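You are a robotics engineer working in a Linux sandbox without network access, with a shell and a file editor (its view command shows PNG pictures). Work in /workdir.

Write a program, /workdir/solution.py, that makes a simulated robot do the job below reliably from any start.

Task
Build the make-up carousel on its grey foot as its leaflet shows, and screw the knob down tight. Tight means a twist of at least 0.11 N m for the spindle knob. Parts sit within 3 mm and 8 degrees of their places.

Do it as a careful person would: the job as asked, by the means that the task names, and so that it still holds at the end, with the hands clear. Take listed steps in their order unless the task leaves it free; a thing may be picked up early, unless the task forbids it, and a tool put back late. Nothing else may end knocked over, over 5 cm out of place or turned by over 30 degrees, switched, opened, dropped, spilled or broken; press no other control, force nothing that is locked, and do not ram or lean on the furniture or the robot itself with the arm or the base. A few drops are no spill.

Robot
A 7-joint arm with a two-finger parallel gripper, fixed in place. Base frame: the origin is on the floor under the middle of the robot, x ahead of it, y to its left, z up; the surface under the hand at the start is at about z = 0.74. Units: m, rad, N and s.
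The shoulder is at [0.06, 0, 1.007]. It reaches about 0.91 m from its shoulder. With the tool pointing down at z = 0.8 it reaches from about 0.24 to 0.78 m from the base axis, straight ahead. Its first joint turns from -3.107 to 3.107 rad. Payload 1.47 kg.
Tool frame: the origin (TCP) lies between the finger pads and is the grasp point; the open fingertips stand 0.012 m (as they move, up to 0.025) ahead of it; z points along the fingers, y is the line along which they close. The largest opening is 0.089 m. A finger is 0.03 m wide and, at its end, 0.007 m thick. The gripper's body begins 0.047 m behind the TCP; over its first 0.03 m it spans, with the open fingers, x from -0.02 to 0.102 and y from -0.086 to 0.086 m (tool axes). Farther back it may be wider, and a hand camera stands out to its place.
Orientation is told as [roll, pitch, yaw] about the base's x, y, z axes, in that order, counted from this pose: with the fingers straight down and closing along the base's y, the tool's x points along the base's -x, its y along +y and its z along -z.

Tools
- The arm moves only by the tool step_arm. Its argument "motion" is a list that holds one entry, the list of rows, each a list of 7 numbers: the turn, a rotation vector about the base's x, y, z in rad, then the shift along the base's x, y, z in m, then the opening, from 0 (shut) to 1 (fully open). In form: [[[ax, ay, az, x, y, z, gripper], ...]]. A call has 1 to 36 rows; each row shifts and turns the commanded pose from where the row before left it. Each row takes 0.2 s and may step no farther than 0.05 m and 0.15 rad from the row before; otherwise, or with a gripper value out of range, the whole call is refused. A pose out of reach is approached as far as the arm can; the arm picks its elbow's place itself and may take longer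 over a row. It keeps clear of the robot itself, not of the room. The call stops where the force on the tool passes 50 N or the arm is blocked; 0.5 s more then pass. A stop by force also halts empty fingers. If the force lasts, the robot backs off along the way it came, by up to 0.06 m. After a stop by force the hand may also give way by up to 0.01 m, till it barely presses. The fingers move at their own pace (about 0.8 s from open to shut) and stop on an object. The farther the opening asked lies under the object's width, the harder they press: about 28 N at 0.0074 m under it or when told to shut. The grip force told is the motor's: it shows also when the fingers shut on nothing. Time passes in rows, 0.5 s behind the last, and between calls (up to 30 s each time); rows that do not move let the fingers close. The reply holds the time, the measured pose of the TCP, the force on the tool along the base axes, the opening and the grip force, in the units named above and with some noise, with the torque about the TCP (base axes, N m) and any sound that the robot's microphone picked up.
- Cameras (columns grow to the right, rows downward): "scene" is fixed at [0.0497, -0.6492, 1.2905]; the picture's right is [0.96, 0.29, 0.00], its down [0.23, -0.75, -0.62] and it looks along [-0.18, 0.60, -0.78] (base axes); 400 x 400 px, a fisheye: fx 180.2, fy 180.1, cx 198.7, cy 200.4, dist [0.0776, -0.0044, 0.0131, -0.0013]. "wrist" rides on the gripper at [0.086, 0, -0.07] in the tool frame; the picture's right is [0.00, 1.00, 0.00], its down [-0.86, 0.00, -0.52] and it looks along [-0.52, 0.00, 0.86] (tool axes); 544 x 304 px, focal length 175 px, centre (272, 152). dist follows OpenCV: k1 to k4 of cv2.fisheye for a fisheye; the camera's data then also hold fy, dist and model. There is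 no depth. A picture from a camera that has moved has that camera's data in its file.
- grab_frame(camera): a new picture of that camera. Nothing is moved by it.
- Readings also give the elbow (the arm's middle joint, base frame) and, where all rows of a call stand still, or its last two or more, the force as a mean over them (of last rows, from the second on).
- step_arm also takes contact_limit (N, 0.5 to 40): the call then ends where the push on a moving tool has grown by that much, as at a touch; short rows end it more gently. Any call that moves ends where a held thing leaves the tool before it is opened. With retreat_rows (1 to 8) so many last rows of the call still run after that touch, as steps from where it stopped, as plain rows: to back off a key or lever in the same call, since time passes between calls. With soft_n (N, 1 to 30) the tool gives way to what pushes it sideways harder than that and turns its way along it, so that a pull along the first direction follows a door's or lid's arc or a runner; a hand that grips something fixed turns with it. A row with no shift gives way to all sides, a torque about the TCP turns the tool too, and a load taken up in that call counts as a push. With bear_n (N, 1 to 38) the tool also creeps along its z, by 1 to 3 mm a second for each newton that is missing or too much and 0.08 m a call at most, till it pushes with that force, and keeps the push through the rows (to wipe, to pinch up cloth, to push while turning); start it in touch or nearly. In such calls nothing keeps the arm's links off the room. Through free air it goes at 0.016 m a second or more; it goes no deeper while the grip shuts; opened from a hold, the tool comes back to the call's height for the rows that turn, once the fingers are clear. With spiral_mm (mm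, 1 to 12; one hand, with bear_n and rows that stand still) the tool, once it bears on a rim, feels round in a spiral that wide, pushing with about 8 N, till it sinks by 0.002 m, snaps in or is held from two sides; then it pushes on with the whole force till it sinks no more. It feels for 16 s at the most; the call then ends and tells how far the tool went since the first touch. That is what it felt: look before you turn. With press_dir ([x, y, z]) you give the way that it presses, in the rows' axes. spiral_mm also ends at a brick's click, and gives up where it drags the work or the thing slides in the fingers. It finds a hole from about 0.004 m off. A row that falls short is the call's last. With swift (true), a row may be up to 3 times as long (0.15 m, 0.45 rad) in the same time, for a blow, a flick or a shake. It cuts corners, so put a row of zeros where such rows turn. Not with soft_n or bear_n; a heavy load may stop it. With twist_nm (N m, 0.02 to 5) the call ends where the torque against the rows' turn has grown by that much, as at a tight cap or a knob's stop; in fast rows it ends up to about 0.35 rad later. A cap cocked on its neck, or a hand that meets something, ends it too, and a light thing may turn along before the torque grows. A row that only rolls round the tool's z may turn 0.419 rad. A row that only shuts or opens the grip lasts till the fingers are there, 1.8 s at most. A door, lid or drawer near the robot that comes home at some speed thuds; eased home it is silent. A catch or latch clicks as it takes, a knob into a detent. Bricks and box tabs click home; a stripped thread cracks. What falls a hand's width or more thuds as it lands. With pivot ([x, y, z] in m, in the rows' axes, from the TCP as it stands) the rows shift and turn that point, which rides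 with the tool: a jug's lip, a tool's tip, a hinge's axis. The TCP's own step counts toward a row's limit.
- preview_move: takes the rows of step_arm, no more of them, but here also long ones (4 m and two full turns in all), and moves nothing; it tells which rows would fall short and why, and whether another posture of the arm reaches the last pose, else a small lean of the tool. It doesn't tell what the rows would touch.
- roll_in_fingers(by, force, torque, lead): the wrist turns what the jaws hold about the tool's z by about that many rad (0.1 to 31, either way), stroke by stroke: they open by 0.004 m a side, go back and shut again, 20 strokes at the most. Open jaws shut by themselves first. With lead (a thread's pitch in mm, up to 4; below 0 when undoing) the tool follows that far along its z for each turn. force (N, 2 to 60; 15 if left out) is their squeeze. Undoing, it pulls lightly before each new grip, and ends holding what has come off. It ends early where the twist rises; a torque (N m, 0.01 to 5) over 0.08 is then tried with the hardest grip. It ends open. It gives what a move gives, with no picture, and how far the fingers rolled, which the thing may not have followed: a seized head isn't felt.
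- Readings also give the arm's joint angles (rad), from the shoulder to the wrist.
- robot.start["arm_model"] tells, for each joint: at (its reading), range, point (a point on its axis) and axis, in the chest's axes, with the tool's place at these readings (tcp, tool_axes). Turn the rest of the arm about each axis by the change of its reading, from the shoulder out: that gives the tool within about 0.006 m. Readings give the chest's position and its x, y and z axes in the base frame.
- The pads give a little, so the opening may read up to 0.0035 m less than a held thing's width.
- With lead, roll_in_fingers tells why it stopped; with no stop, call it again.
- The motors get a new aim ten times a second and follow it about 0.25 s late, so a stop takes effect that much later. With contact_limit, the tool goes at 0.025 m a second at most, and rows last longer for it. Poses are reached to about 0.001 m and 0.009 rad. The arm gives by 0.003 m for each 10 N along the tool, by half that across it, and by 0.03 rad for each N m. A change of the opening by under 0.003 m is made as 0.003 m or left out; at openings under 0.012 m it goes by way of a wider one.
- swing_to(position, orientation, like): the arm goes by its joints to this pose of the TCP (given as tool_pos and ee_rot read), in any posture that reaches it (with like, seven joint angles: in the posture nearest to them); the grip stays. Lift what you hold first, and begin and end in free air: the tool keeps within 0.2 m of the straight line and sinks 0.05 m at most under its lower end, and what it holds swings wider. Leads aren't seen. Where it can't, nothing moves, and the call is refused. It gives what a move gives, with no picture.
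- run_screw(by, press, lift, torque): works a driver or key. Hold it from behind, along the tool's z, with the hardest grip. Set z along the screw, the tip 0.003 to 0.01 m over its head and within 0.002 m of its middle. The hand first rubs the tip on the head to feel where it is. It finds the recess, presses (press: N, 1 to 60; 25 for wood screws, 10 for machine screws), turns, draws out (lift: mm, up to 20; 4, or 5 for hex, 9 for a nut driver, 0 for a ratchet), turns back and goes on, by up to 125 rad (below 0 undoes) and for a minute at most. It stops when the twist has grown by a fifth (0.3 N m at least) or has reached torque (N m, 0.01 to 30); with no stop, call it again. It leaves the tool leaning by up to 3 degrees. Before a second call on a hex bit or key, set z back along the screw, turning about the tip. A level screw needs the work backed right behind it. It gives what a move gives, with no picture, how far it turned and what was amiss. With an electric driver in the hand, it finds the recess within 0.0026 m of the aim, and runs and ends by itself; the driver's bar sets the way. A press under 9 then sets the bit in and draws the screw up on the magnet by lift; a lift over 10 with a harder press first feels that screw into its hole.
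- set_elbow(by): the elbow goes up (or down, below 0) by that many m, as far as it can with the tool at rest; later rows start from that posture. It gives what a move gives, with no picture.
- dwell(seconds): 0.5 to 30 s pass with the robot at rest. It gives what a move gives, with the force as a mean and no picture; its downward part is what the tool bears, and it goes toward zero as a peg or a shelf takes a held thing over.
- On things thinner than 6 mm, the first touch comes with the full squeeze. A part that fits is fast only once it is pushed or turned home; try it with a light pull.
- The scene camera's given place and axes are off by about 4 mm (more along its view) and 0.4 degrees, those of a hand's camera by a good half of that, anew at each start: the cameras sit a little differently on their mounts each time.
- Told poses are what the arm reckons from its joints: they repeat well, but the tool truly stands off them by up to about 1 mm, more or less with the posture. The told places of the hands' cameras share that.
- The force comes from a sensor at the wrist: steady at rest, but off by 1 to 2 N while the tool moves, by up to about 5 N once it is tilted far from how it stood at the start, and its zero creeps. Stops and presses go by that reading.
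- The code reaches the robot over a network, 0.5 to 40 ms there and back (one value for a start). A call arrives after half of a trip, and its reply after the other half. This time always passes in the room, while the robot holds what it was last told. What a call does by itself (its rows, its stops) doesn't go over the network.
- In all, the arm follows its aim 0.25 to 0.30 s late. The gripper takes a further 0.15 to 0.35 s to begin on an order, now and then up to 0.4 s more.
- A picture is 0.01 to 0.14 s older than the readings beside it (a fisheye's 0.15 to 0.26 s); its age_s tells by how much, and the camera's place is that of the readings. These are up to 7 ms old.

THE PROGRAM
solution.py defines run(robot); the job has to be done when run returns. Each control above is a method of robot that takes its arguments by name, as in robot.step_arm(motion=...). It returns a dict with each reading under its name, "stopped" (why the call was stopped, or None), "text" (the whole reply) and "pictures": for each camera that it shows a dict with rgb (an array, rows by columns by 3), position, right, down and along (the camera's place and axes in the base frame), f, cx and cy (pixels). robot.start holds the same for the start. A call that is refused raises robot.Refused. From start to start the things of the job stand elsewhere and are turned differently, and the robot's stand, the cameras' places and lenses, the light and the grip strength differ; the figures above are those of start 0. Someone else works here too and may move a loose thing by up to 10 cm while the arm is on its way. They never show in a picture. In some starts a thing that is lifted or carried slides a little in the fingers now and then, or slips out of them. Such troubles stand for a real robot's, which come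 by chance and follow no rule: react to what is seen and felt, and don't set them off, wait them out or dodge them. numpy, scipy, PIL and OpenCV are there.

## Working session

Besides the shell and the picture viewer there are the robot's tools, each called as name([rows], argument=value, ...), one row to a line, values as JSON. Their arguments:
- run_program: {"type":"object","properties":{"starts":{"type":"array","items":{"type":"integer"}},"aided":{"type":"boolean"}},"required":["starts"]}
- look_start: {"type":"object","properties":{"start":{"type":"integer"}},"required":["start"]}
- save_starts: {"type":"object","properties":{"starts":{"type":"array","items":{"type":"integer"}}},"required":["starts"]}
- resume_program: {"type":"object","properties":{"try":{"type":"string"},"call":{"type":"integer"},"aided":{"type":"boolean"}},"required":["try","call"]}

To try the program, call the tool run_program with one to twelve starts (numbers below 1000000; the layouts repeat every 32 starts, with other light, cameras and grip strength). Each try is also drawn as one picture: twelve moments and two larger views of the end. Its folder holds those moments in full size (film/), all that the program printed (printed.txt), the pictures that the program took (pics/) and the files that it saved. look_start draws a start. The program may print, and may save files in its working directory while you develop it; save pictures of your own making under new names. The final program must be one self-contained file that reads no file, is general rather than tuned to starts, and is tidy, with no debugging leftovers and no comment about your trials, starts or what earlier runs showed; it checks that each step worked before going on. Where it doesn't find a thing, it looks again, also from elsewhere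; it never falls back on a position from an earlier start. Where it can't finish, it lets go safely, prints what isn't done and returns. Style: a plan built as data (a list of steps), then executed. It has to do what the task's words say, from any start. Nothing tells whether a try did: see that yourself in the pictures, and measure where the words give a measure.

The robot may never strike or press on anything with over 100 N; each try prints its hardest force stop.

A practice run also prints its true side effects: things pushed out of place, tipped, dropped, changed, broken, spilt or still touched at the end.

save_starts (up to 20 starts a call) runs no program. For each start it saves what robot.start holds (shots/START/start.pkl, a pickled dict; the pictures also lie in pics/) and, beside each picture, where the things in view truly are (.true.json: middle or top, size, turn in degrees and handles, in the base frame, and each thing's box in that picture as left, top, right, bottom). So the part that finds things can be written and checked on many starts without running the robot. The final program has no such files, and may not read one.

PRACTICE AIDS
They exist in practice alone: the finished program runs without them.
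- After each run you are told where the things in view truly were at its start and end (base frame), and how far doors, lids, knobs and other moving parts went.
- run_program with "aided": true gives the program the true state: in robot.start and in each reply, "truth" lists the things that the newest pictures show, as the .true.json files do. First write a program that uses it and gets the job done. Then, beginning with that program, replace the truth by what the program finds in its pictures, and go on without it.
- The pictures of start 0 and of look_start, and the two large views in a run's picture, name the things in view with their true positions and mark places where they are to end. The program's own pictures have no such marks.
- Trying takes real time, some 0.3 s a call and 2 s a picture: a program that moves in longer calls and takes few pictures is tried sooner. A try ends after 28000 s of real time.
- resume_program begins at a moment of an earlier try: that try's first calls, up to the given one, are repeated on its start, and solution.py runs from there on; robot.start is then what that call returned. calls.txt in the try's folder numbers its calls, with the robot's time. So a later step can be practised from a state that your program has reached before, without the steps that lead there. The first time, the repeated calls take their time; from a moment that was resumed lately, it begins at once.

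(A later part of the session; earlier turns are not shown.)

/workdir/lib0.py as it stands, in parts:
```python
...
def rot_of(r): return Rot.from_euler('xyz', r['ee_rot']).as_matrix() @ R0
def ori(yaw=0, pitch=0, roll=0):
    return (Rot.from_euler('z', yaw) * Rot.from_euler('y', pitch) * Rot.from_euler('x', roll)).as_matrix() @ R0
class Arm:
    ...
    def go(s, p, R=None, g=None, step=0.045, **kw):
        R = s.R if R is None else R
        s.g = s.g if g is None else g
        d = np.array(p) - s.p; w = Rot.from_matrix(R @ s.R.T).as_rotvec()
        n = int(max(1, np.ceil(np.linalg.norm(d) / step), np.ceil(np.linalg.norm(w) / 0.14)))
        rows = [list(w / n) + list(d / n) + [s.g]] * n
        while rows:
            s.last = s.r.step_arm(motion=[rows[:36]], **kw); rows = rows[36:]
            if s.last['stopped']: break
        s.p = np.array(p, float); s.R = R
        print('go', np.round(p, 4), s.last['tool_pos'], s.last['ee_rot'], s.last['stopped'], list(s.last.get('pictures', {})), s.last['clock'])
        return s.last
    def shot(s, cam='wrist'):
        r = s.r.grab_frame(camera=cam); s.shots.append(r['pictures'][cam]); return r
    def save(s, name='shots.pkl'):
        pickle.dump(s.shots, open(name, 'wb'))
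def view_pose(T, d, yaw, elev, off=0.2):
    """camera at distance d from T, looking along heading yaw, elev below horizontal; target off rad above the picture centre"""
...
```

```bash
cd /workdir; head -24 runs/005_start0/printed.txt | cut -c1-400; python3 -c "
import pickle,cv2,numpy as np
S=pickle.load(open('runs/005_start0/shots.pkl','rb'))
ims=[cv2.resize(s['rgb'][::-1,::-1,::-1],None,fx=1.6,fy=1.6,interpolation=cv2.INTER_CUBIC) for s in S]
cv2.imwrite('v/a.png',np.vstack([np.hstack(ims[i:i+2]) for i in range(0,6,2)]))
"
```

```text
go [ 0.3445 -0.369   1.    ] [0.3445, -0.3696, 1.0002] [-0.002, 0.0, 0.0] None [] 0.9
go [ 0.4731 -0.54    1.    ] [0.4726, -0.54, 0.9998] [0.0, -0.616, -0.002] None [] 2.6
go [ 0.4731 -0.54    0.867 ] [0.4724, -0.5398, 0.8672] [0.0, -0.618, 0.0] None [] 3.9
go [ 0.4731 -0.54    1.    ] [0.473, -0.5395, 0.999] [0.0, -0.614, 0.0] None [] 5.1
go [ 0.5362 -0.54    1.    ] [0.5177, -0.5395, 0.9974] [-0.002, -0.154, 0.0] None [] 6.5
go [ 0.5362 -0.54    0.8567] [0.5179, -0.5389, 0.8571] [-0.005, -0.157, 0.002] None [] 8.7
go [ 0.5362 -0.54    1.    ] [0.5182, -0.5393, 0.9992] [-0.003, -0.155, 0.002] None [] 10.8
go [ 0.476 -0.533  1.   ] [0.4662, -0.533, 0.9985] [0.024, -0.632, 0.658] None [] 12.9
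go [ 0.476  -0.533   0.8664] [0.4658, -0.5326, 0.8652] [0.026, -0.632, 0.658] None [] 14.3
go [ 0.476 -0.533  1.   ] [0.4656, -0.5322, 0.9991] [0.024, -0.628, 0.658] None [] 15.6
go [ 0.5154 -0.4535  1.    ] [0.4697, -0.5208, 0.9974] [0.024, -0.615, 0.723] None [] 16.4
go [ 0.5154 -0.4535  0.8544] [0.4694, -0.5214, 0.8512] [0.028, -0.616, 0.721] None [] 18.1
go [ 0.5154 -0.4535  1.    ] [0.4696, -0.5209, 0.9978] [0.024, -0.614, 0.721] None [] 19.4
go [ 0.575 -0.4    1.   ] [0.5297, -0.4686, 0.9978] [-0.255, -0.174, -0.48] None [] 22.1
go [ 0.575  -0.4     0.8323] [0.5296, -0.4687, 0.8311] [-0.255, -0.175, -0.478] None [] 24.2
go [ 0.575 -0.4    1.   ] [0.5287, -0.4683, 0.9974] [-0.255, -0.171, -0.478] None [] 25.6
go [ 0.5109 -0.4     1.    ] [0.4658, -0.4675, 0.9975] [0.162, -0.758, -0.674] None [] 27.9
go [ 0.5109 -0.4     0.8527] [0.4653, -0.4683, 0.8503] [0.162, -0.758, -0.675] None [] 29.2
go [ 0.5109 -0.4     1.    ] [0.4654, -0.4668, 0.9967] [0.161, -0.754, -0.674] None [] 30.6
go [ 0.3451 -0.4932  1.    ] [0.2992, -0.5601, 0.9968] [0.358, -0.904, -0.298] None [] 32.3
go [ 0.3451 -0.4932  0.8364] [0.2996, -0.5613, 0.8337] [0.358, -0.907, -0.297] None [] 33.7
go [ 0.3451 -0.4932  1.    ] [0.2985, -0.5609, 0.9976] [0.358, -0.904, -0.297] None [] 35.8
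go [ 0.4319 -0.354   1.    ] [0.3858, -0.4219, 0.9973] [0.363, -0.908, -0.475] None [] 38.1
go [ 0.4319 -0.354   0.8454] [0.3862, -0.4218, 0.8426] [0.363, -0.908, -0.475] None [] 39.6
```

View /workdir/v/a.png

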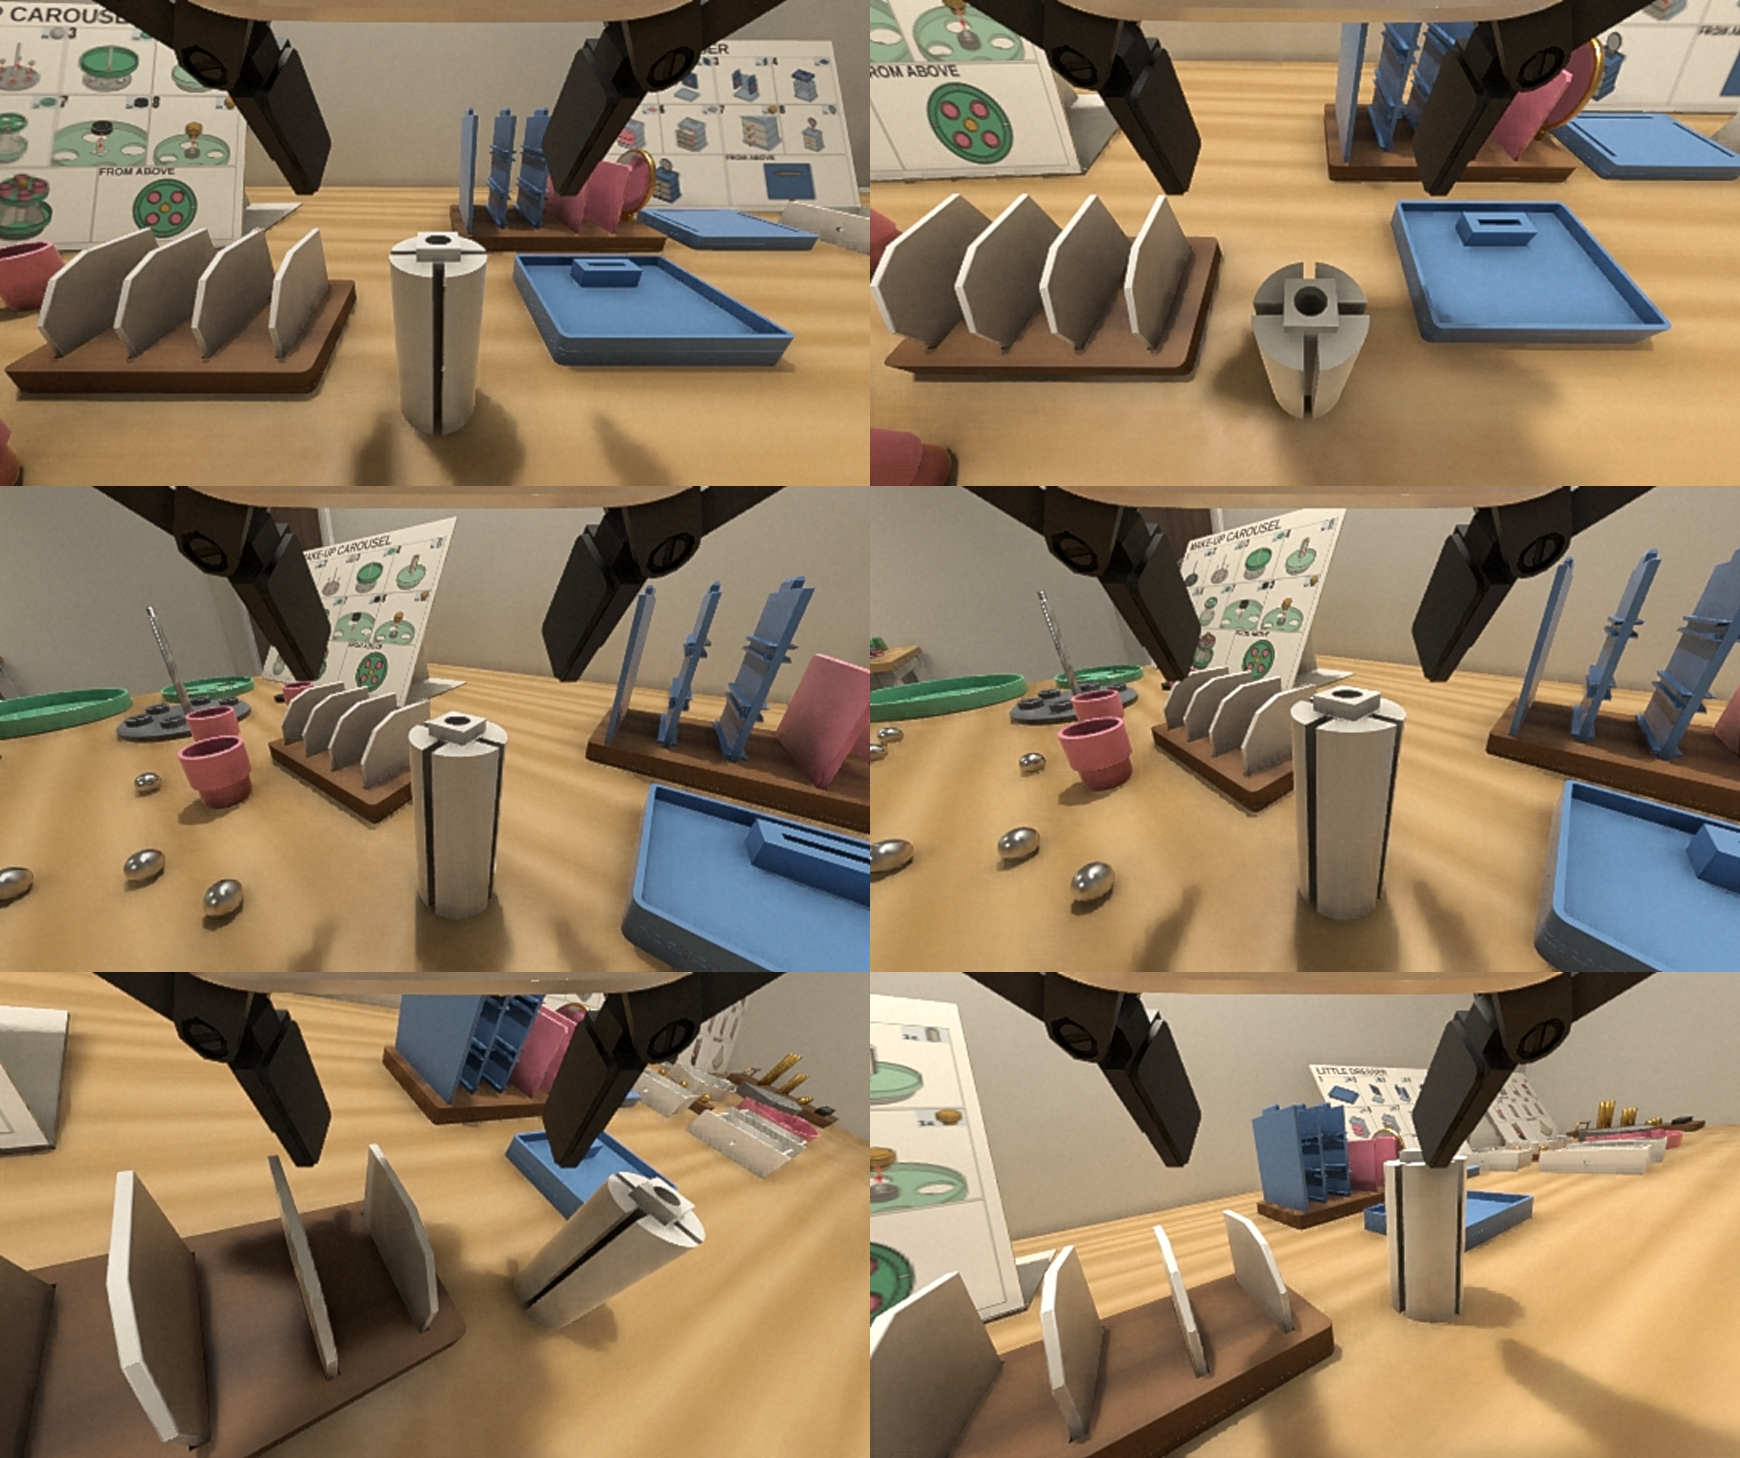

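```bash
cd /workdir; python3 - <<'EOF'
import re
s=open('lib0.py').read()
old=s[s.index("        while rows:"):s.index("    def shot(")]
new='''        while rows:
            s.last = s.r.step_arm(motion=[rows[:36]], **kw); rows = rows[36:]
            if s.last['stopped'] or 'short' in s.last['text']: break
        m = np.array(s.last['tool_pos'])
        s.ok = np.linalg.norm(m - p) < 0.004 and Rot.from_matrix(R @ rot_of(s.last).T).magnitude() < 0.03 and not s.last['stopped']
        if s.ok: s.p = np.array(p, float); s.R = R
        else:
            s.p = m; s.R = rot_of(s.last); print('NOT OK', s.last['text'])
        print('go', np.round(p, 4), s.last['tool_pos'], s.last['ee_rot'], s.last['joint angles'], s.last['clock'])
        return s.last
'''
open('lib0.py','w').write(s.replace(old,new))
EOF
cat lib0.py > solution.py; cat >> solution.py <<'EOF'
def run(robot):
    a = Arm(robot); D = np.radians
    print(robot.preview_move(motion=[[[0,0,0,0.3,-0.2,0,1],[0,0,-2.0,0,0,0,1]]]))
    print(robot.preview_move(motion=[[[0,0,0,0.1,0,0,1],[0,0,2.0,0,0,0,1]]]))
    def see(T, d, yaw, el, off=0.2, H=0.98):
        p, R = view_pose(T, d, D(yaw), D(el), off)
        a.go([a.p[0], a.p[1], H], a.R)
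        dy = (Rot.from_matrix(R @ a.R.T).magnitude())
        a.go([p[0], p[1], H], R)
        if a.ok:
            a.go(p, R, step=0.02); a.shot()
    see([0.335, -0.499, 0.753], 0.12, 0, 35, 0.4)
    see([0.421, -0.358, 0.762], 0.12, 0, 35, 0.4)
    see([0.421, -0.358, 0.762], 0.12, 0, 85, 0.35)
    see([0.515, -0.335, 0.775], 0.15, 60, 50, 0.35)
    see([0.451, -0.114, 0.80], 0.24, 30, 35, 0.2)
    see([0.451, -0.114, 0.884], 0.10, 30, 35, 0.3)
    see([0.451, -0.114, 0.75], 0.27, 20, 80, 0.3)
    see([0.519, 0.053, 0.748], 0.15, 40, 80, 0.3)
    see([0.519, 0.053, 0.748], 0.16, 40, 40, 0.3)
    see([0.329, 0.072, 0.752], 0.16, 60, 80, 0.3)
    see([0.329, 0.072, 0.752], 0.18, 80, 40, 0.3)
    a.go([0.4, 0.0, 1.0], ori(1.6))
    a.go([0.4, -0.2, 1.0], ori(3.0))
    a.go([0.4, -0.3, 1.0], ori(4.4))
    see([0.515, -0.335, 0.775], 0.14, 270, 45, 0.35)
    see([0.515, -0.335, 0.775], 0.13, 270, 60, 0.45)
    a.save()
EOF
```

```text
(no output)
```

run_program(starts=[0])

```text
start 0: the program ran to its end; ended at 70 s after 57 calls; force stops 0; side effects: none; picture: runs/006_start0/film.png
truly, at the start (base frame, m): carousel foot middle [0.451, -0.114, 0.812], turned -179.0 degrees; turntable dish middle [0.329, 0.072, 0.752], turned -173.0 degrees; grooved column middle [0.469, -0.54, 0.785], turned 91.0 degrees; dish divider middle [0.515, -0.335, 0.775], turned -180.0 degrees; dish divider middle [0.515, -0.375, 0.775], turned -180.0 degrees; dish divider middle [0.515, -0.415, 0.775], turned -180.0 degrees; dish divider middle [0.515, -0.455, 0.775], turned -180.0 degrees; cup deck middle [0.519, 0.053, 0.748], turned -92.0 degrees; brush cup middle [0.445, -0.262, 0.762], turned -164.0 degrees; brush cup middle [0.286, -0.587, 0.762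], turned 48.0 degrees; brush cup middle [0.554, -0.221, 0.762], turned 180.0 degrees; brush cup middle [0.421, -0.358, 0.762], turned -134.0 degrees; bearing ball middle [0.294, -0.1, 0.748], turned -92.0 degrees; bearing ball middle [0.389, -0.462, 0.748], turned -108.0 degrees; bearing ball middle [0.29, -0.155, 0.748], turned -34.0 degrees; bearing ball middle [0.368, -0.405, 0.748], turned 172.0 degrees
truly, at the end (base frame, m): carousel foot middle [0.451, -0.114, 0.812], turned -179.0 degrees; turntable dish middle [0.329, 0.072, 0.752], turned -173.0 degrees; grooved column middle [0.469, -0.54, 0.785], turned 91.0 degrees; dish divider middle [0.515, -0.335, 0.775], turned -180.0 degrees; dish divider middle [0.515, -0.375, 0.775], turned -180.0 degrees; dish divider middle [0.515, -0.415, 0.775], turned -180.0 degrees; dish divider middle [0.515, -0.455, 0.775], turned -180.0 degrees; cup deck middle [0.519, 0.053, 0.748], turned -92.0 degrees; brush cup middle [0.445, -0.262, 0.762], turned -164.0 degrees; brush cup middle [0.286, -0.587, 0.762], turned 48.0 degrees; brush cup middle [0.554, -0.221, 0.762], turned 180.0 degrees; brush cup middle [0.421, -0.358, 0.762], turned -134.0 degrees; bearing ball middle [0.389, -0.462, 0.748], turned -108.0 degrees; bearing ball middle [0.368, -0.405, 0.748], turned 172.0 degrees; bearing ball middle [0.322, -0.364, 0.748], turned -33.0 degrees; spindle collar middle [0.574, -0.119, 0.745], turned -163.0 degrees
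4, 1.316, 2.889] 36.6
go [0.561  0.0882 0.8198] [0.5608, 0.0875, 0.8201] [0.002, 0.073, 0.698] [-0.572, 0.522, 0.833, 1.977, -0.518, 0.935, 2.986] 39.7
go [0.561  0.0882 0.98  ] [0.5601, 0.0879, 0.9804] [-0.002, 0.068, 0.7] [-0.682, 0.274, 0.977, 1.782, -0.267, 1.278, 2.813] 41.1
go [0.5099 0.0454 0.98  ] [0.5093, 0.0442, 0.9801] [-0.004, -0.628, 0.702] [-0.691, -0.405, 0.609, 2.485, 1.031, 0.775, 1.679] 42.6
go [0.5099 0.0454 0.8447] [0.5093, 0.044, 0.8449] [0.0, -0.628, 0.7] [-0.611, 0.0, 0.672, 2.545, 1.393, 0.363, 1.218] 44.6
go [0.5099 0.0454 0.98  ] [0.5089, 0.0439, 0.9801] [-0.003, -0.626, 0.7] [-0.712, -0.412, 0.627, 2.485, 1.035, 0.784, 1.679] 45.9
go [0.3555 0.118  0.98  ] [0.3547, 0.1169, 0.9801] [-0.005, 0.07, 1.046] [-0.353, -0.628, 0.635, 2.443, 0.312, 1.285, 2.176] 48.1
go [0.3555 0.118  0.8337] [0.3554, 0.1174, 0.8337] [0.0, 0.072, 1.047] [-0.421, -0.349, 0.857, 2.697, 0.318, 0.764, 2.253] 50.2
go [0.3555 0.118  0.98  ] [0.3544, 0.1161, 0.9797] [-0.004, 0.068, 1.046] [-0.347, -0.627, 0.628, 2.445, 0.311, 1.285, 2.175] 51.6
go [0.3243 0.0452 0.98  ] [0.3233, 0.0442, 0.98] [-0.005, -0.634, 1.403] [-0.22, -0.759, -0.112, 2.728, 0.572, 1.304, 1.248] 53.3
go [0.3243 0.0452 0.8615] [0.3243, 0.0439, 0.8616] [-0.002, -0.63, 1.4] [-0.155, -0.508, -0.126, 2.913, 0.726, 0.941, 0.977] 55.1
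go [0.4 0.  1. ] [0.3994, -0.0011, 1.0011] [-0.002, 0.0, 1.599] [-0.267, -0.482, 0.223, 2.388, 0.108, 1.225, 1.438] 56.6
go [ 0.4 -0.2  1. ] [0.3995, -0.2001, 1.0004] [-0.004, 0.0, 2.998] [-0.199, -0.286, -0.302, 2.224, -0.087, 1.194, -0.314] 59.1
go [ 0.4 -0.3  1. ] [0.3997, -0.3008, 1.0004] [-0.004, 0.0, -1.882] [-0.136, -0.084, -0.569, 2.021, -0.049, 1.194, -1.946] 61.8
go [ 0.4  -0.3   0.98] [0.3995, -0.3005, 0.9805] [-0.002, 0.0, -1.882] [-0.14, -0.072, -0.571, 2.07, -0.044, 1.134, -1.95] 62.6
go [ 0.515  -0.3464  0.98  ] [0.5143, -0.3473, 0.9812] [-0.003, -0.588, -1.574] [-0.04, 0.169, -0.485, 1.953, -0.6, 0.831, -1.709] 64.1
go [ 0.515  -0.3464  0.8637] [0.5147, -0.3475, 0.864] [-0.002, -0.59, -1.567] [-0.07, 0.365, -0.494, 2.063, -0.677, 0.555, -1.536] 66.0
go [ 0.515  -0.3464  0.98  ] [0.5141, -0.3471, 0.9806] [0.0, -0.588, -1.565] [-0.061, 0.162, -0.463, 1.962, -0.609, 0.824, -1.71] 67.2
go [ 0.515  -0.3773  0.98  ] [0.5157, -0.3766, 0.9805] [0.004, -0.426, -1.566] [-0.183, 0.248, -0.442, 1.82, -0.318, 0.869, -1.997] 68.2
go [ 0.515  -0.3773  0.8596] [0.5146, -0.378, 0.8603] [0.002, -0.428, -1.569] [-0.182, 0.426, -0.464, 1.958, -0.305, 0.574, -1.922] 70.1
```

```bash
cd /workdir; head -3 runs/006_start0/printed.txt | cut -c1-900; grep -A14 'NOT OK' runs/006_start0/printed.txt | cut -c1-400 | head -40; python3 -c "
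import pickle,cv2,numpy as np
S=pickle.load(open('runs/006_start0/shots.pkl','rb'))
print(len(S))
ims=[cv2.resize(s['rgb'][::-1,::-1,::-1][40:,122:422],None,fx=2,fy=2,interpolation=cv2.INTER_CUBIC) for s in S]
while len(ims)<15: ims.append(ims[0]*0)
cv2.imwrite('v/a.png',np.vstack([np.hstack(ims[i:i+3]) for i in range(0,6,3)]))
cv2.imwrite('v/b.png',np.vstack([np.hstack(ims[i:i+3]) for i in range(6,15,3)]))
"
```

```text
{'stopped': None, 'text': 'would fall short: row 1, 2 (row 1: the arm is stretched; short by 0.18 m and 0.0 rad; no clear posture reaches the last pose from here)', 'would fall short': 'row 1, 2 (row 1: the arm is stretched; short by 0.18 m and 0.0 rad; no clear posture reaches the last pose from here)', 'pictures': {}}
{'stopped': None, 'text': 'every row is in reach', 'every row is in reach': '', 'pictures': {}}
go [ 0.3445 -0.369   0.98  ] [0.3443, -0.3693, 0.9797] [0.0, 0.0, 0.0] [-0.888, -0.019, -0.026, 2.026, 0.0, 1.136, 2.227] 1.2
13
```

View /workdir/v/a.png

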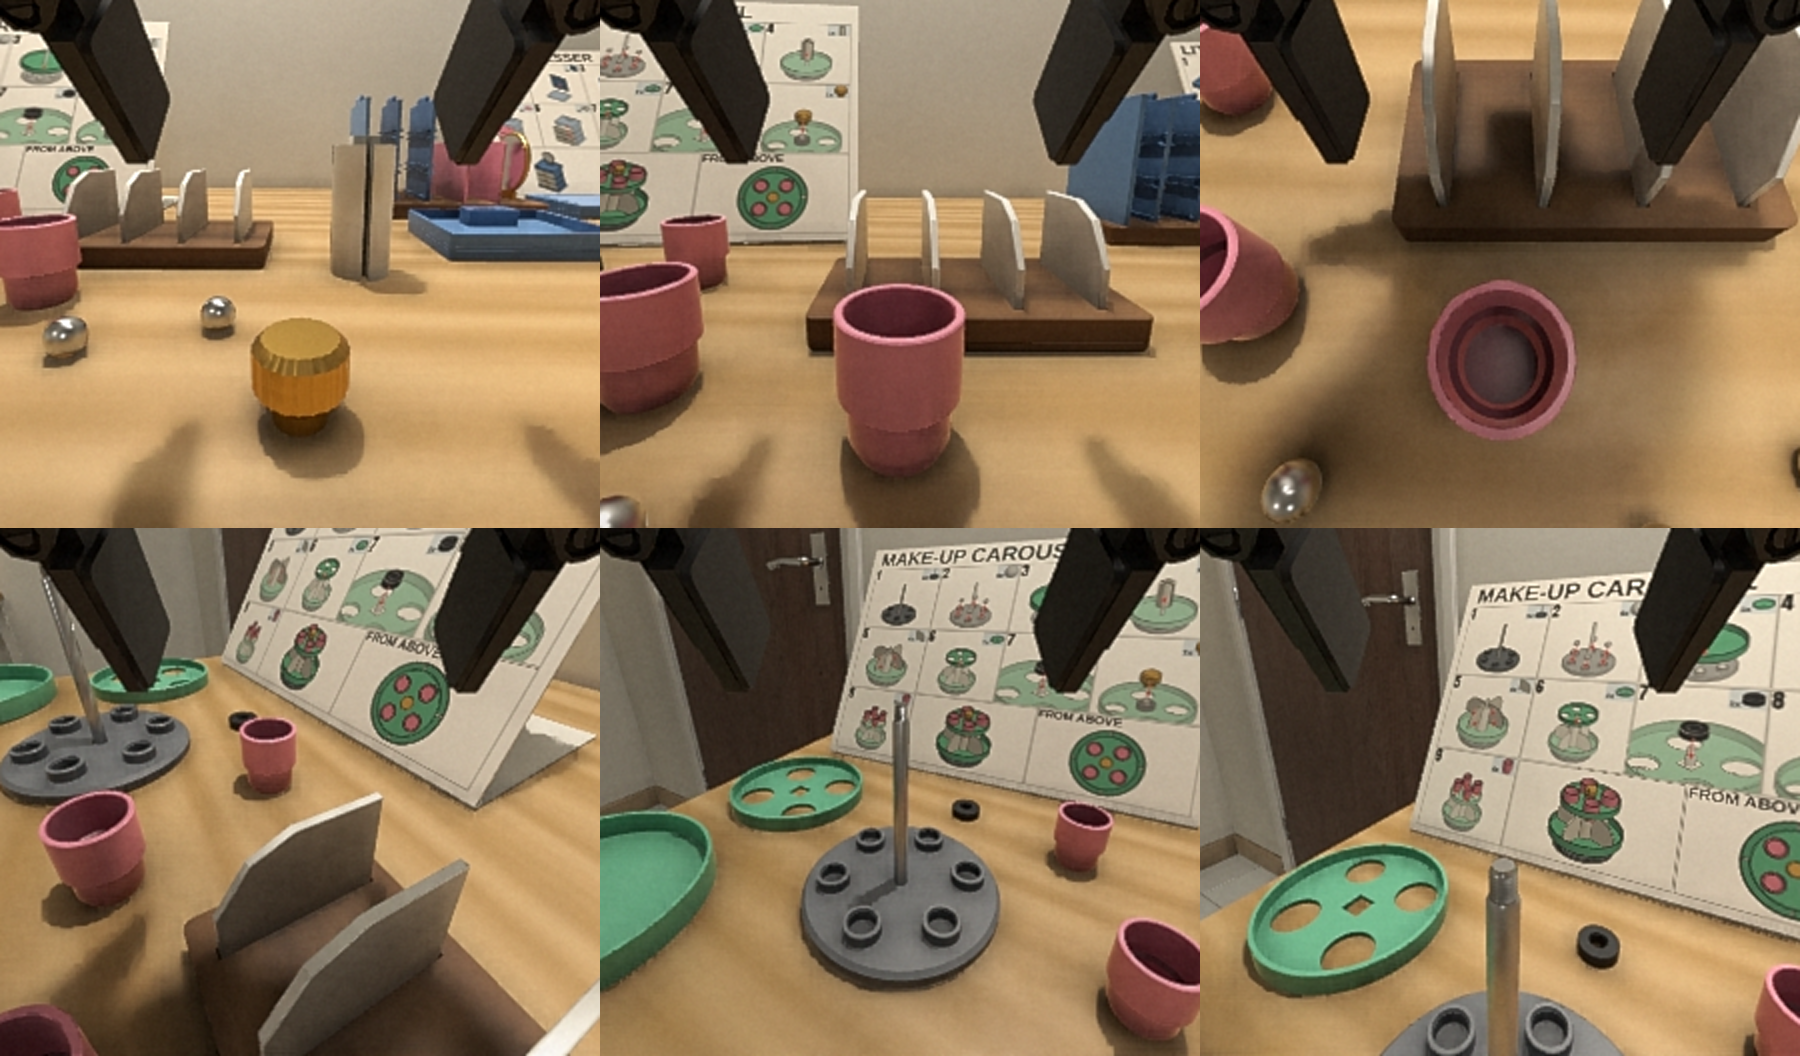

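View /workdir/v/b.png

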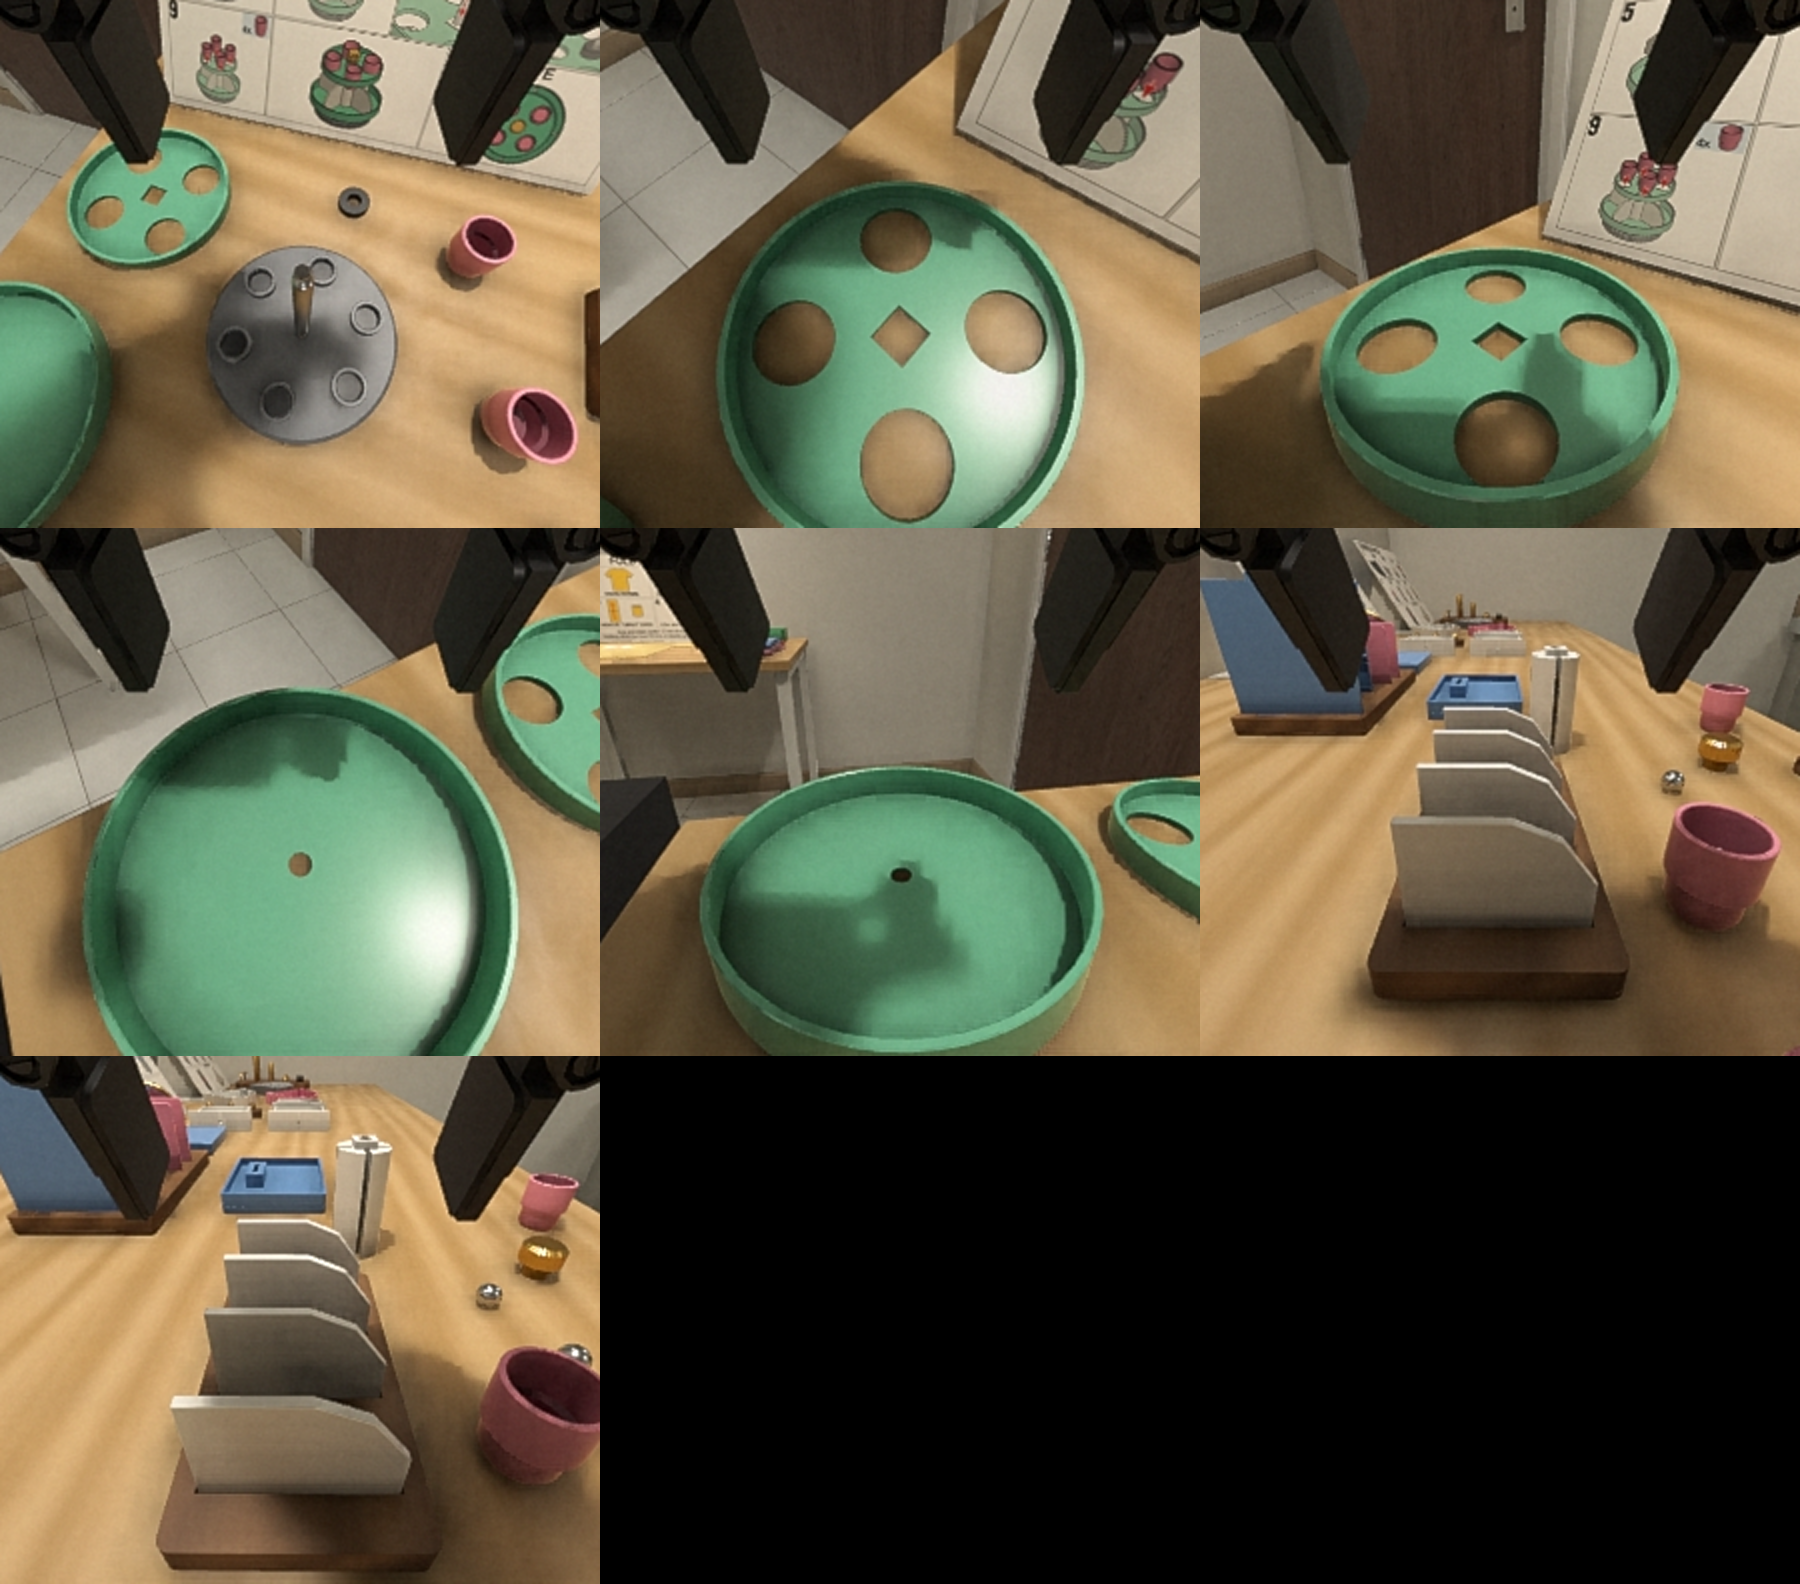

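```bash
cd /workdir; cat > geo.py <<'EOF'
import numpy as np, cv2, pickle
from scipy.spatial.transform import Rotation as Rot
from scipy.optimize import least_squares
from scipy import ndimage as ndi
S=[]
for r in ['005','006']:
    S+=pickle.load(open(f'runs/{r}_start0/shots.pkl','rb'))
def cam(s,e):
    R=np.c_[s['right'],s['down'],s['along']]
    return s['position']+R@e[:3]*1e-3, R@Rot.from_rotvec(e[3:6]*1e-3).as_matrix()
def proj(s,e,P):
    C,R=cam(s,e); X=(P-C)@R
    return X[:,:2]/X[:,2:]*s['f']+[s['cx']-0.5,s['cy']-0.5], X[:,2]
def circ(r,z,c=(0,0),n=None):
    n=n or int(max(16,r*2.5)); a=np.arange(n)*2*np.pi/n
    return np.c_[c[0]+r*np.cos(a),c[1]+r*np.sin(a),np.full(n,z)], np.c_[-np.sin(a),np.cos(a),0*a]
def seg(a,b,n=8):
    a=np.array(a,float);b=np.array(b,float);t=np.linspace(.12,.88,n)[:,None]
    return a+t*(b-a), np.tile((b-a)/np.linalg.norm(b-a),(n,1))
def sil(r,z0,z1,C,n=10):
    d=np.hypot(*C[:2]); a=np.arctan2(C[1],C[0]); h=np.arccos(min(1,r/d))
    return [seg([r*np.cos(b),r*np.sin(b),z0],[r*np.cos(b),r*np.sin(b),z1],n) for b in (a-h,a+h)]
def rz(P,a):
    c,s=np.cos(a),np.sin(a); return P@np.array([[c,s,0],[-s,c,0],[0,0,1]])
def pol(P): return np.hypot(P[...,0],P[...,1]),P[...,2]
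def dish(p,C):
    E=[circ(p['R'],p['H'],n=150),circ(p['Ri'],p['H'],n=150),circ(p['Ri'],p['F'],n=100),circ(p['h'],p['F'],n=24)]
    def solid(P):
        r,z=pol(P); return (r<p['R'])&(z<p['H'])&(z>0)&((r>p['Ri'])|(z<p['F']))&(r>p['h'])
    return E,solid
def deck(p,C):
    E=[circ(p['R'],p['H'],n=120),circ(p['Ri'],p['H'],n=120),circ(p['Ri'],p['F'],n=80)]
    q=p['q']/2
    for k in range(4):
        a=k*np.pi/2
        E.append(tuple(rz(x,a+np.pi/4) for x in circ(p['h'],p['F'],(p['d'],0),n=40)))
        E.append(tuple(rz(x,a) for x in seg([q,-q,p['F']],[q,q,p['F']])))
    def solid(P):
        r,z=pol(P); return (r<p['R'])&(z<p['H'])&(z>0)&((r>p['Ri'])|(z<p['F']))
    return E,solid
def foot(p,C):
    E=[circ(p['R'],p['F'],n=120),circ(p['t'],p['H'],n=16)]+sil(p['s'],p['F'],p['S'],C,30)+sil(p['t'],p['S'],p['H'],C,5)
    for k in range(6):
        for r in (p['ri'],p['ro']): E.append(tuple(rz(x,k*np.pi/3) for x in circ(r,p['G'],(p['d'],0),n=24)))
    def solid(P):
        r,z=pol(P); return ((r<p['R'])&(z<p['F']))|((r<p['s']-.3)&(z<p['S']))
    return E,solid
def column(p,C):
    q=p['q']/2; w=p['w']/2; R=p['R']
    c=circ(R,p['H'],n=60); m=np.abs(c[0][:,:2]).min(1)>4
    E=[(c[0][m],c[1][m]),circ(p['h'],p['B'],n=24)]+sil(R,0,p['H'],C,20)
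    for k in range(4):
        L=[seg([q,-q,p['B']],[q,q,p['B']])]
        for s in (-1,1): L+=[seg([10,s*w,p['H']],[R,s*w,p['H']],5),seg([R-.15,s*w,0],[R-.15,s*w,p['H']],15)]
        E+=[tuple(rz(x,k*np.pi/2) for x in l) for l in L]
    def solid(P):
        r,z=pol(P); return ((r<R-.3)&(z<p['H']))|((np.abs(P[...,:2]).max(-1)<q)&(z<p['B']))
    return E,solid
def cup(p,C):
    E=[circ(p['R'],p['H'],n=60),circ(p['Ri'],p['H'],n=60),circ(p['R'],p['S'],n=60),circ(p['r'],0,n=40)]+sil(p['R'],p['S'],p['H'],C)+sil(p['r'],0,p['S'],C)
    def solid(P):
        r,z=pol(P); return (z<p['H'])&(z>0)&(r<np.where(z>p['S'],p['R'],p['r'])-.2)
    return E,solid
def knob(p,C):
    E=[circ(p['Ri'],p['H'],n=50),circ(p['R'],p['T'],n=50),circ(p['R'],p['S'],n=50),circ(p['r'],0,n=30)]+sil(p['R'],p['S'],p['T'],C)+sil(p['r'],0,p['S'],C)
    def solid(P):
        r,z=pol(P); return (z<p['H'])&(z>0)&(r<np.interp(z,[0,p['S'],p['S']+.01,p['T'],p['H']],[p['r'],p['r'],p['R'],p['R'],p['Ri']])-.2)
    return E,solid
def collar(p,C):
    E=[circ(p['R'],p['H'],n=40),circ(p['h'],p['H'],n=20),circ(p['R'],0,n=40)]
    def solid(P):
        r,z=pol(P); return (z<p['H'])&(z>0)&(r<p['R']-.2)
    return E,solid
O={'dish':(dish,dict(x=329,y=72,a=0,R=85,Ri=82,H=24,F=4,h=5.5),[14,15,26,27]),
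 'deck':(deck,dict(x=519,y=53,a=-2,R=69.5,Ri=66.5,H=16,F=3,h=16.5,d=44,q=17),[12,13,22,23,24,25]),
 'foot':(foot,dict(x=451,y=-114,a=1,R=70,F=8,G=13,ri=8.5,ro=11,d=52,s=5,t=4,S=134,H=144),[9,21,22,23]),
 'column':(column,dict(x=469,y=-540,a=1,R=20,H=86,B=91,q=16,w=4.6,h=5.5),[0,1,2,3,4]),
 'cup':(cup,dict(x=421,y=-358,a=0,R=18.5,Ri=16.5,H=45,S=18,r=16),[18,19,28,29]),
 'knob':(knob,dict(x=335,y=-499,a=0,R=15,Ri=12,H=27,T=24,S=9,r=8),[17]),
 'collar':(collar,dict(x=574,y=-119,a=0,R=11,H=10,h=5.5),[21,22,23])}
def world(n,p,s,e):
    o=np.array([p['x'],p['y'],740.]); a=np.radians(p['a'])
    C=rz(cam(s,e)[0]*1e3-o,-a); E,solid=O[n][0](p,C)
    P=np.vstack([x[0] for x in E]); T=np.vstack([x[1] for x in E])
    return (rz(P,a)+o)*1e-3, rz(T,a), (P,C,solid)
def visible(P,C,solid):
    d=C-P; d/=np.linalg.norm(d,axis=1)[:,None]
    return ~solid(P[:,None]+d[:,None]*np.arange(1.5,150,1.5)[:,None]).any(1)
def measure(n,p,s,e,rad):
    P,T,v=world(n,p,s,e); u,z=proj(s,e,P); t=proj(s,e,P+T*1e-4)[0]-u; t/=np.linalg.norm(t,axis=1)[:,None]; N=np.c_[-t[:,1],t[:,0]]
    ok=visible(*v)&(z>.02)&(u[:,0]>5)&(u[:,0]<538)&(u[:,1]>5)&(u[:,1]<298)&~((u[:,1]>178)&(np.abs(u[:,0]-272)>60))
    k=np.arange(-rad-1,rad+1.01,.25); Q=u[:,None]+k[:,None]*N[:,None]
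    im=cv2.GaussianBlur(s['rgb'].astype(np.float32),(0,0),.6)
    I=cv2.remap(im,Q[...,0].astype(np.float32),Q[...,1].astype(np.float32),cv2.INTER_CUBIC)
    G=np.linalg.norm(I[:,4:]-I[:,:-4],axis=2); k=k[2:-2]
    pk=(G[:,1:-1]>G[:,2:])&(G[:,1:-1]>=G[:,:-2])
    j=np.argmax(pk*np.sqrt(G[:,1:-1])*np.exp(-.5*(k[1:-1]/rad*1.5)**2),1)+1; i=np.arange(len(j))
    a,b,c=G[i,j-1],G[i,j],G[i,j+1]; d=k[j]+.125*(a-c)/np.minimum(a-2*b+c,-1e-6)
    ok&=pk[i,j-1]&(b>6)
    return ok,u+d[:,None]*N,N,u
def draw(e,name,items):
    T=[]
    for n,i in items:
        s=S[i];ok,q,N,u=measure(n,O[n][1],s,e,2)
        if not ok.any(): continue
        lo=u[ok].min(0);hi=u[ok].max(0);c=(lo+hi)/2;k=420/((hi-lo).max()+14)
        M=np.array([[k,0,220-k*c[0]],[0,k,220-k*c[1]]]); im=cv2.warpAffine(s['rgb'][...,::-1],M,(440,440),flags=cv2.INTER_CUBIC)
        for x in (u[ok]-c)*k+220: cv2.circle(im,tuple(np.round(x*8).astype(int)),9,(255,0,0),-1,cv2.LINE_AA,3)
        cv2.putText(im,f'{n} {i}',(5,15),0,.5,(0,0,255)); T.append(im)
    while len(T)%4: T.append(T[0]*0)
    cv2.imwrite(name,np.vstack([np.hstack(T[i:i+4]) for i in range(0,len(T),4)]))
def fit(names,e,free,rads,fe=True):
    keys=[(n,k) for n in names for k in O[n][1] if (free is None or k in free)]
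    for rad in rads:
        M={(n,i):measure(n,O[n][1],S[i],e,rad) for n in names for i in O[n][2]}
        x0=np.r_[e,[O[n][1][k] for n,k in keys]]
        def res(x):
            for (n,k),v in zip(keys,x[6:]): O[n][1][k]=v
            r=[(x[:6]-(0 if fe else e))*(.1 if fe else 100),(x[6:]-x0[6:])*.1]
            for (n,i),(ok,q,N,u) in M.items():
                r.append(((proj(S[i],x[:6],world(n,O[n][1],S[i],x[:6])[0])[0]-q)*N).sum(1)[ok])
            return np.concatenate(r)
        o=least_squares(res,x0,loss='cauchy',f_scale=rad/4,max_nfev=6,diff_step=None); r=res(o.x); e=o.x[:6]
        print(rad,np.round(e,2),'med',np.median(np.abs(r)).round(3))
    for n in names: print(n,{k:round(float(v),2) for k,v in O[n][1].items()})
    return e
if __name__=='__main__':
    e=fit(['dish','deck','foot','column'],np.zeros(6),'xya',[5,4,3,2])
    draw(e,'v/a.png',[('dish',26),('dish',27),('deck',24),('deck',25),('foot',21),('foot',22),('foot',23),('column',0),('column',1),('cup',18),('knob',17),('collar',23)])
EOF
time python3 geo.py
```

```text
5 [ 0.78  1.2   1.31  0.34 -1.7  -2.07] med 0.729
4 [ 0.9   1.71  1.89  0.76 -1.13 -3.36] med 0.525
3 [ 0.78  1.76  1.97  0.84 -0.58 -3.24] med 0.46
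2 [ 0.72  1.88  2.02  1.72 -0.11 -2.85] med 0.402
dish {'x': 328.79, 'y': 72.61, 'a': -0.53, 'R': 85.0, 'Ri': 82.0, 'H': 24.0, 'F': 4.0, 'h': 5.5}
deck {'x': 519.27, 'y': 53.98, 'a': -2.49, 'R': 69.5, 'Ri': 66.5, 'H': 16.0, 'F': 3.0, 'h': 16.5, 'd': 44.0, 'q': 17.0}
foot {'x': 451.33, 'y': -113.77, 'a': 0.94, 'R': 70.0, 'F': 8.0, 'G': 13.0, 'ri': 8.5, 'ro': 11.0, 'd': 52.0, 's': 5.0, 't': 4.0, 'S': 134.0, 'H': 144.0}
column {'x': 468.46, 'y': -539.95, 'a': 0.66, 'R': 20.0, 'H': 86.0, 'B': 91.0, 'q': 16.0, 'w': 4.6, 'h': 5.5}
real	0m4.560s
user	0m6.012s
sys	0m0.179s
```

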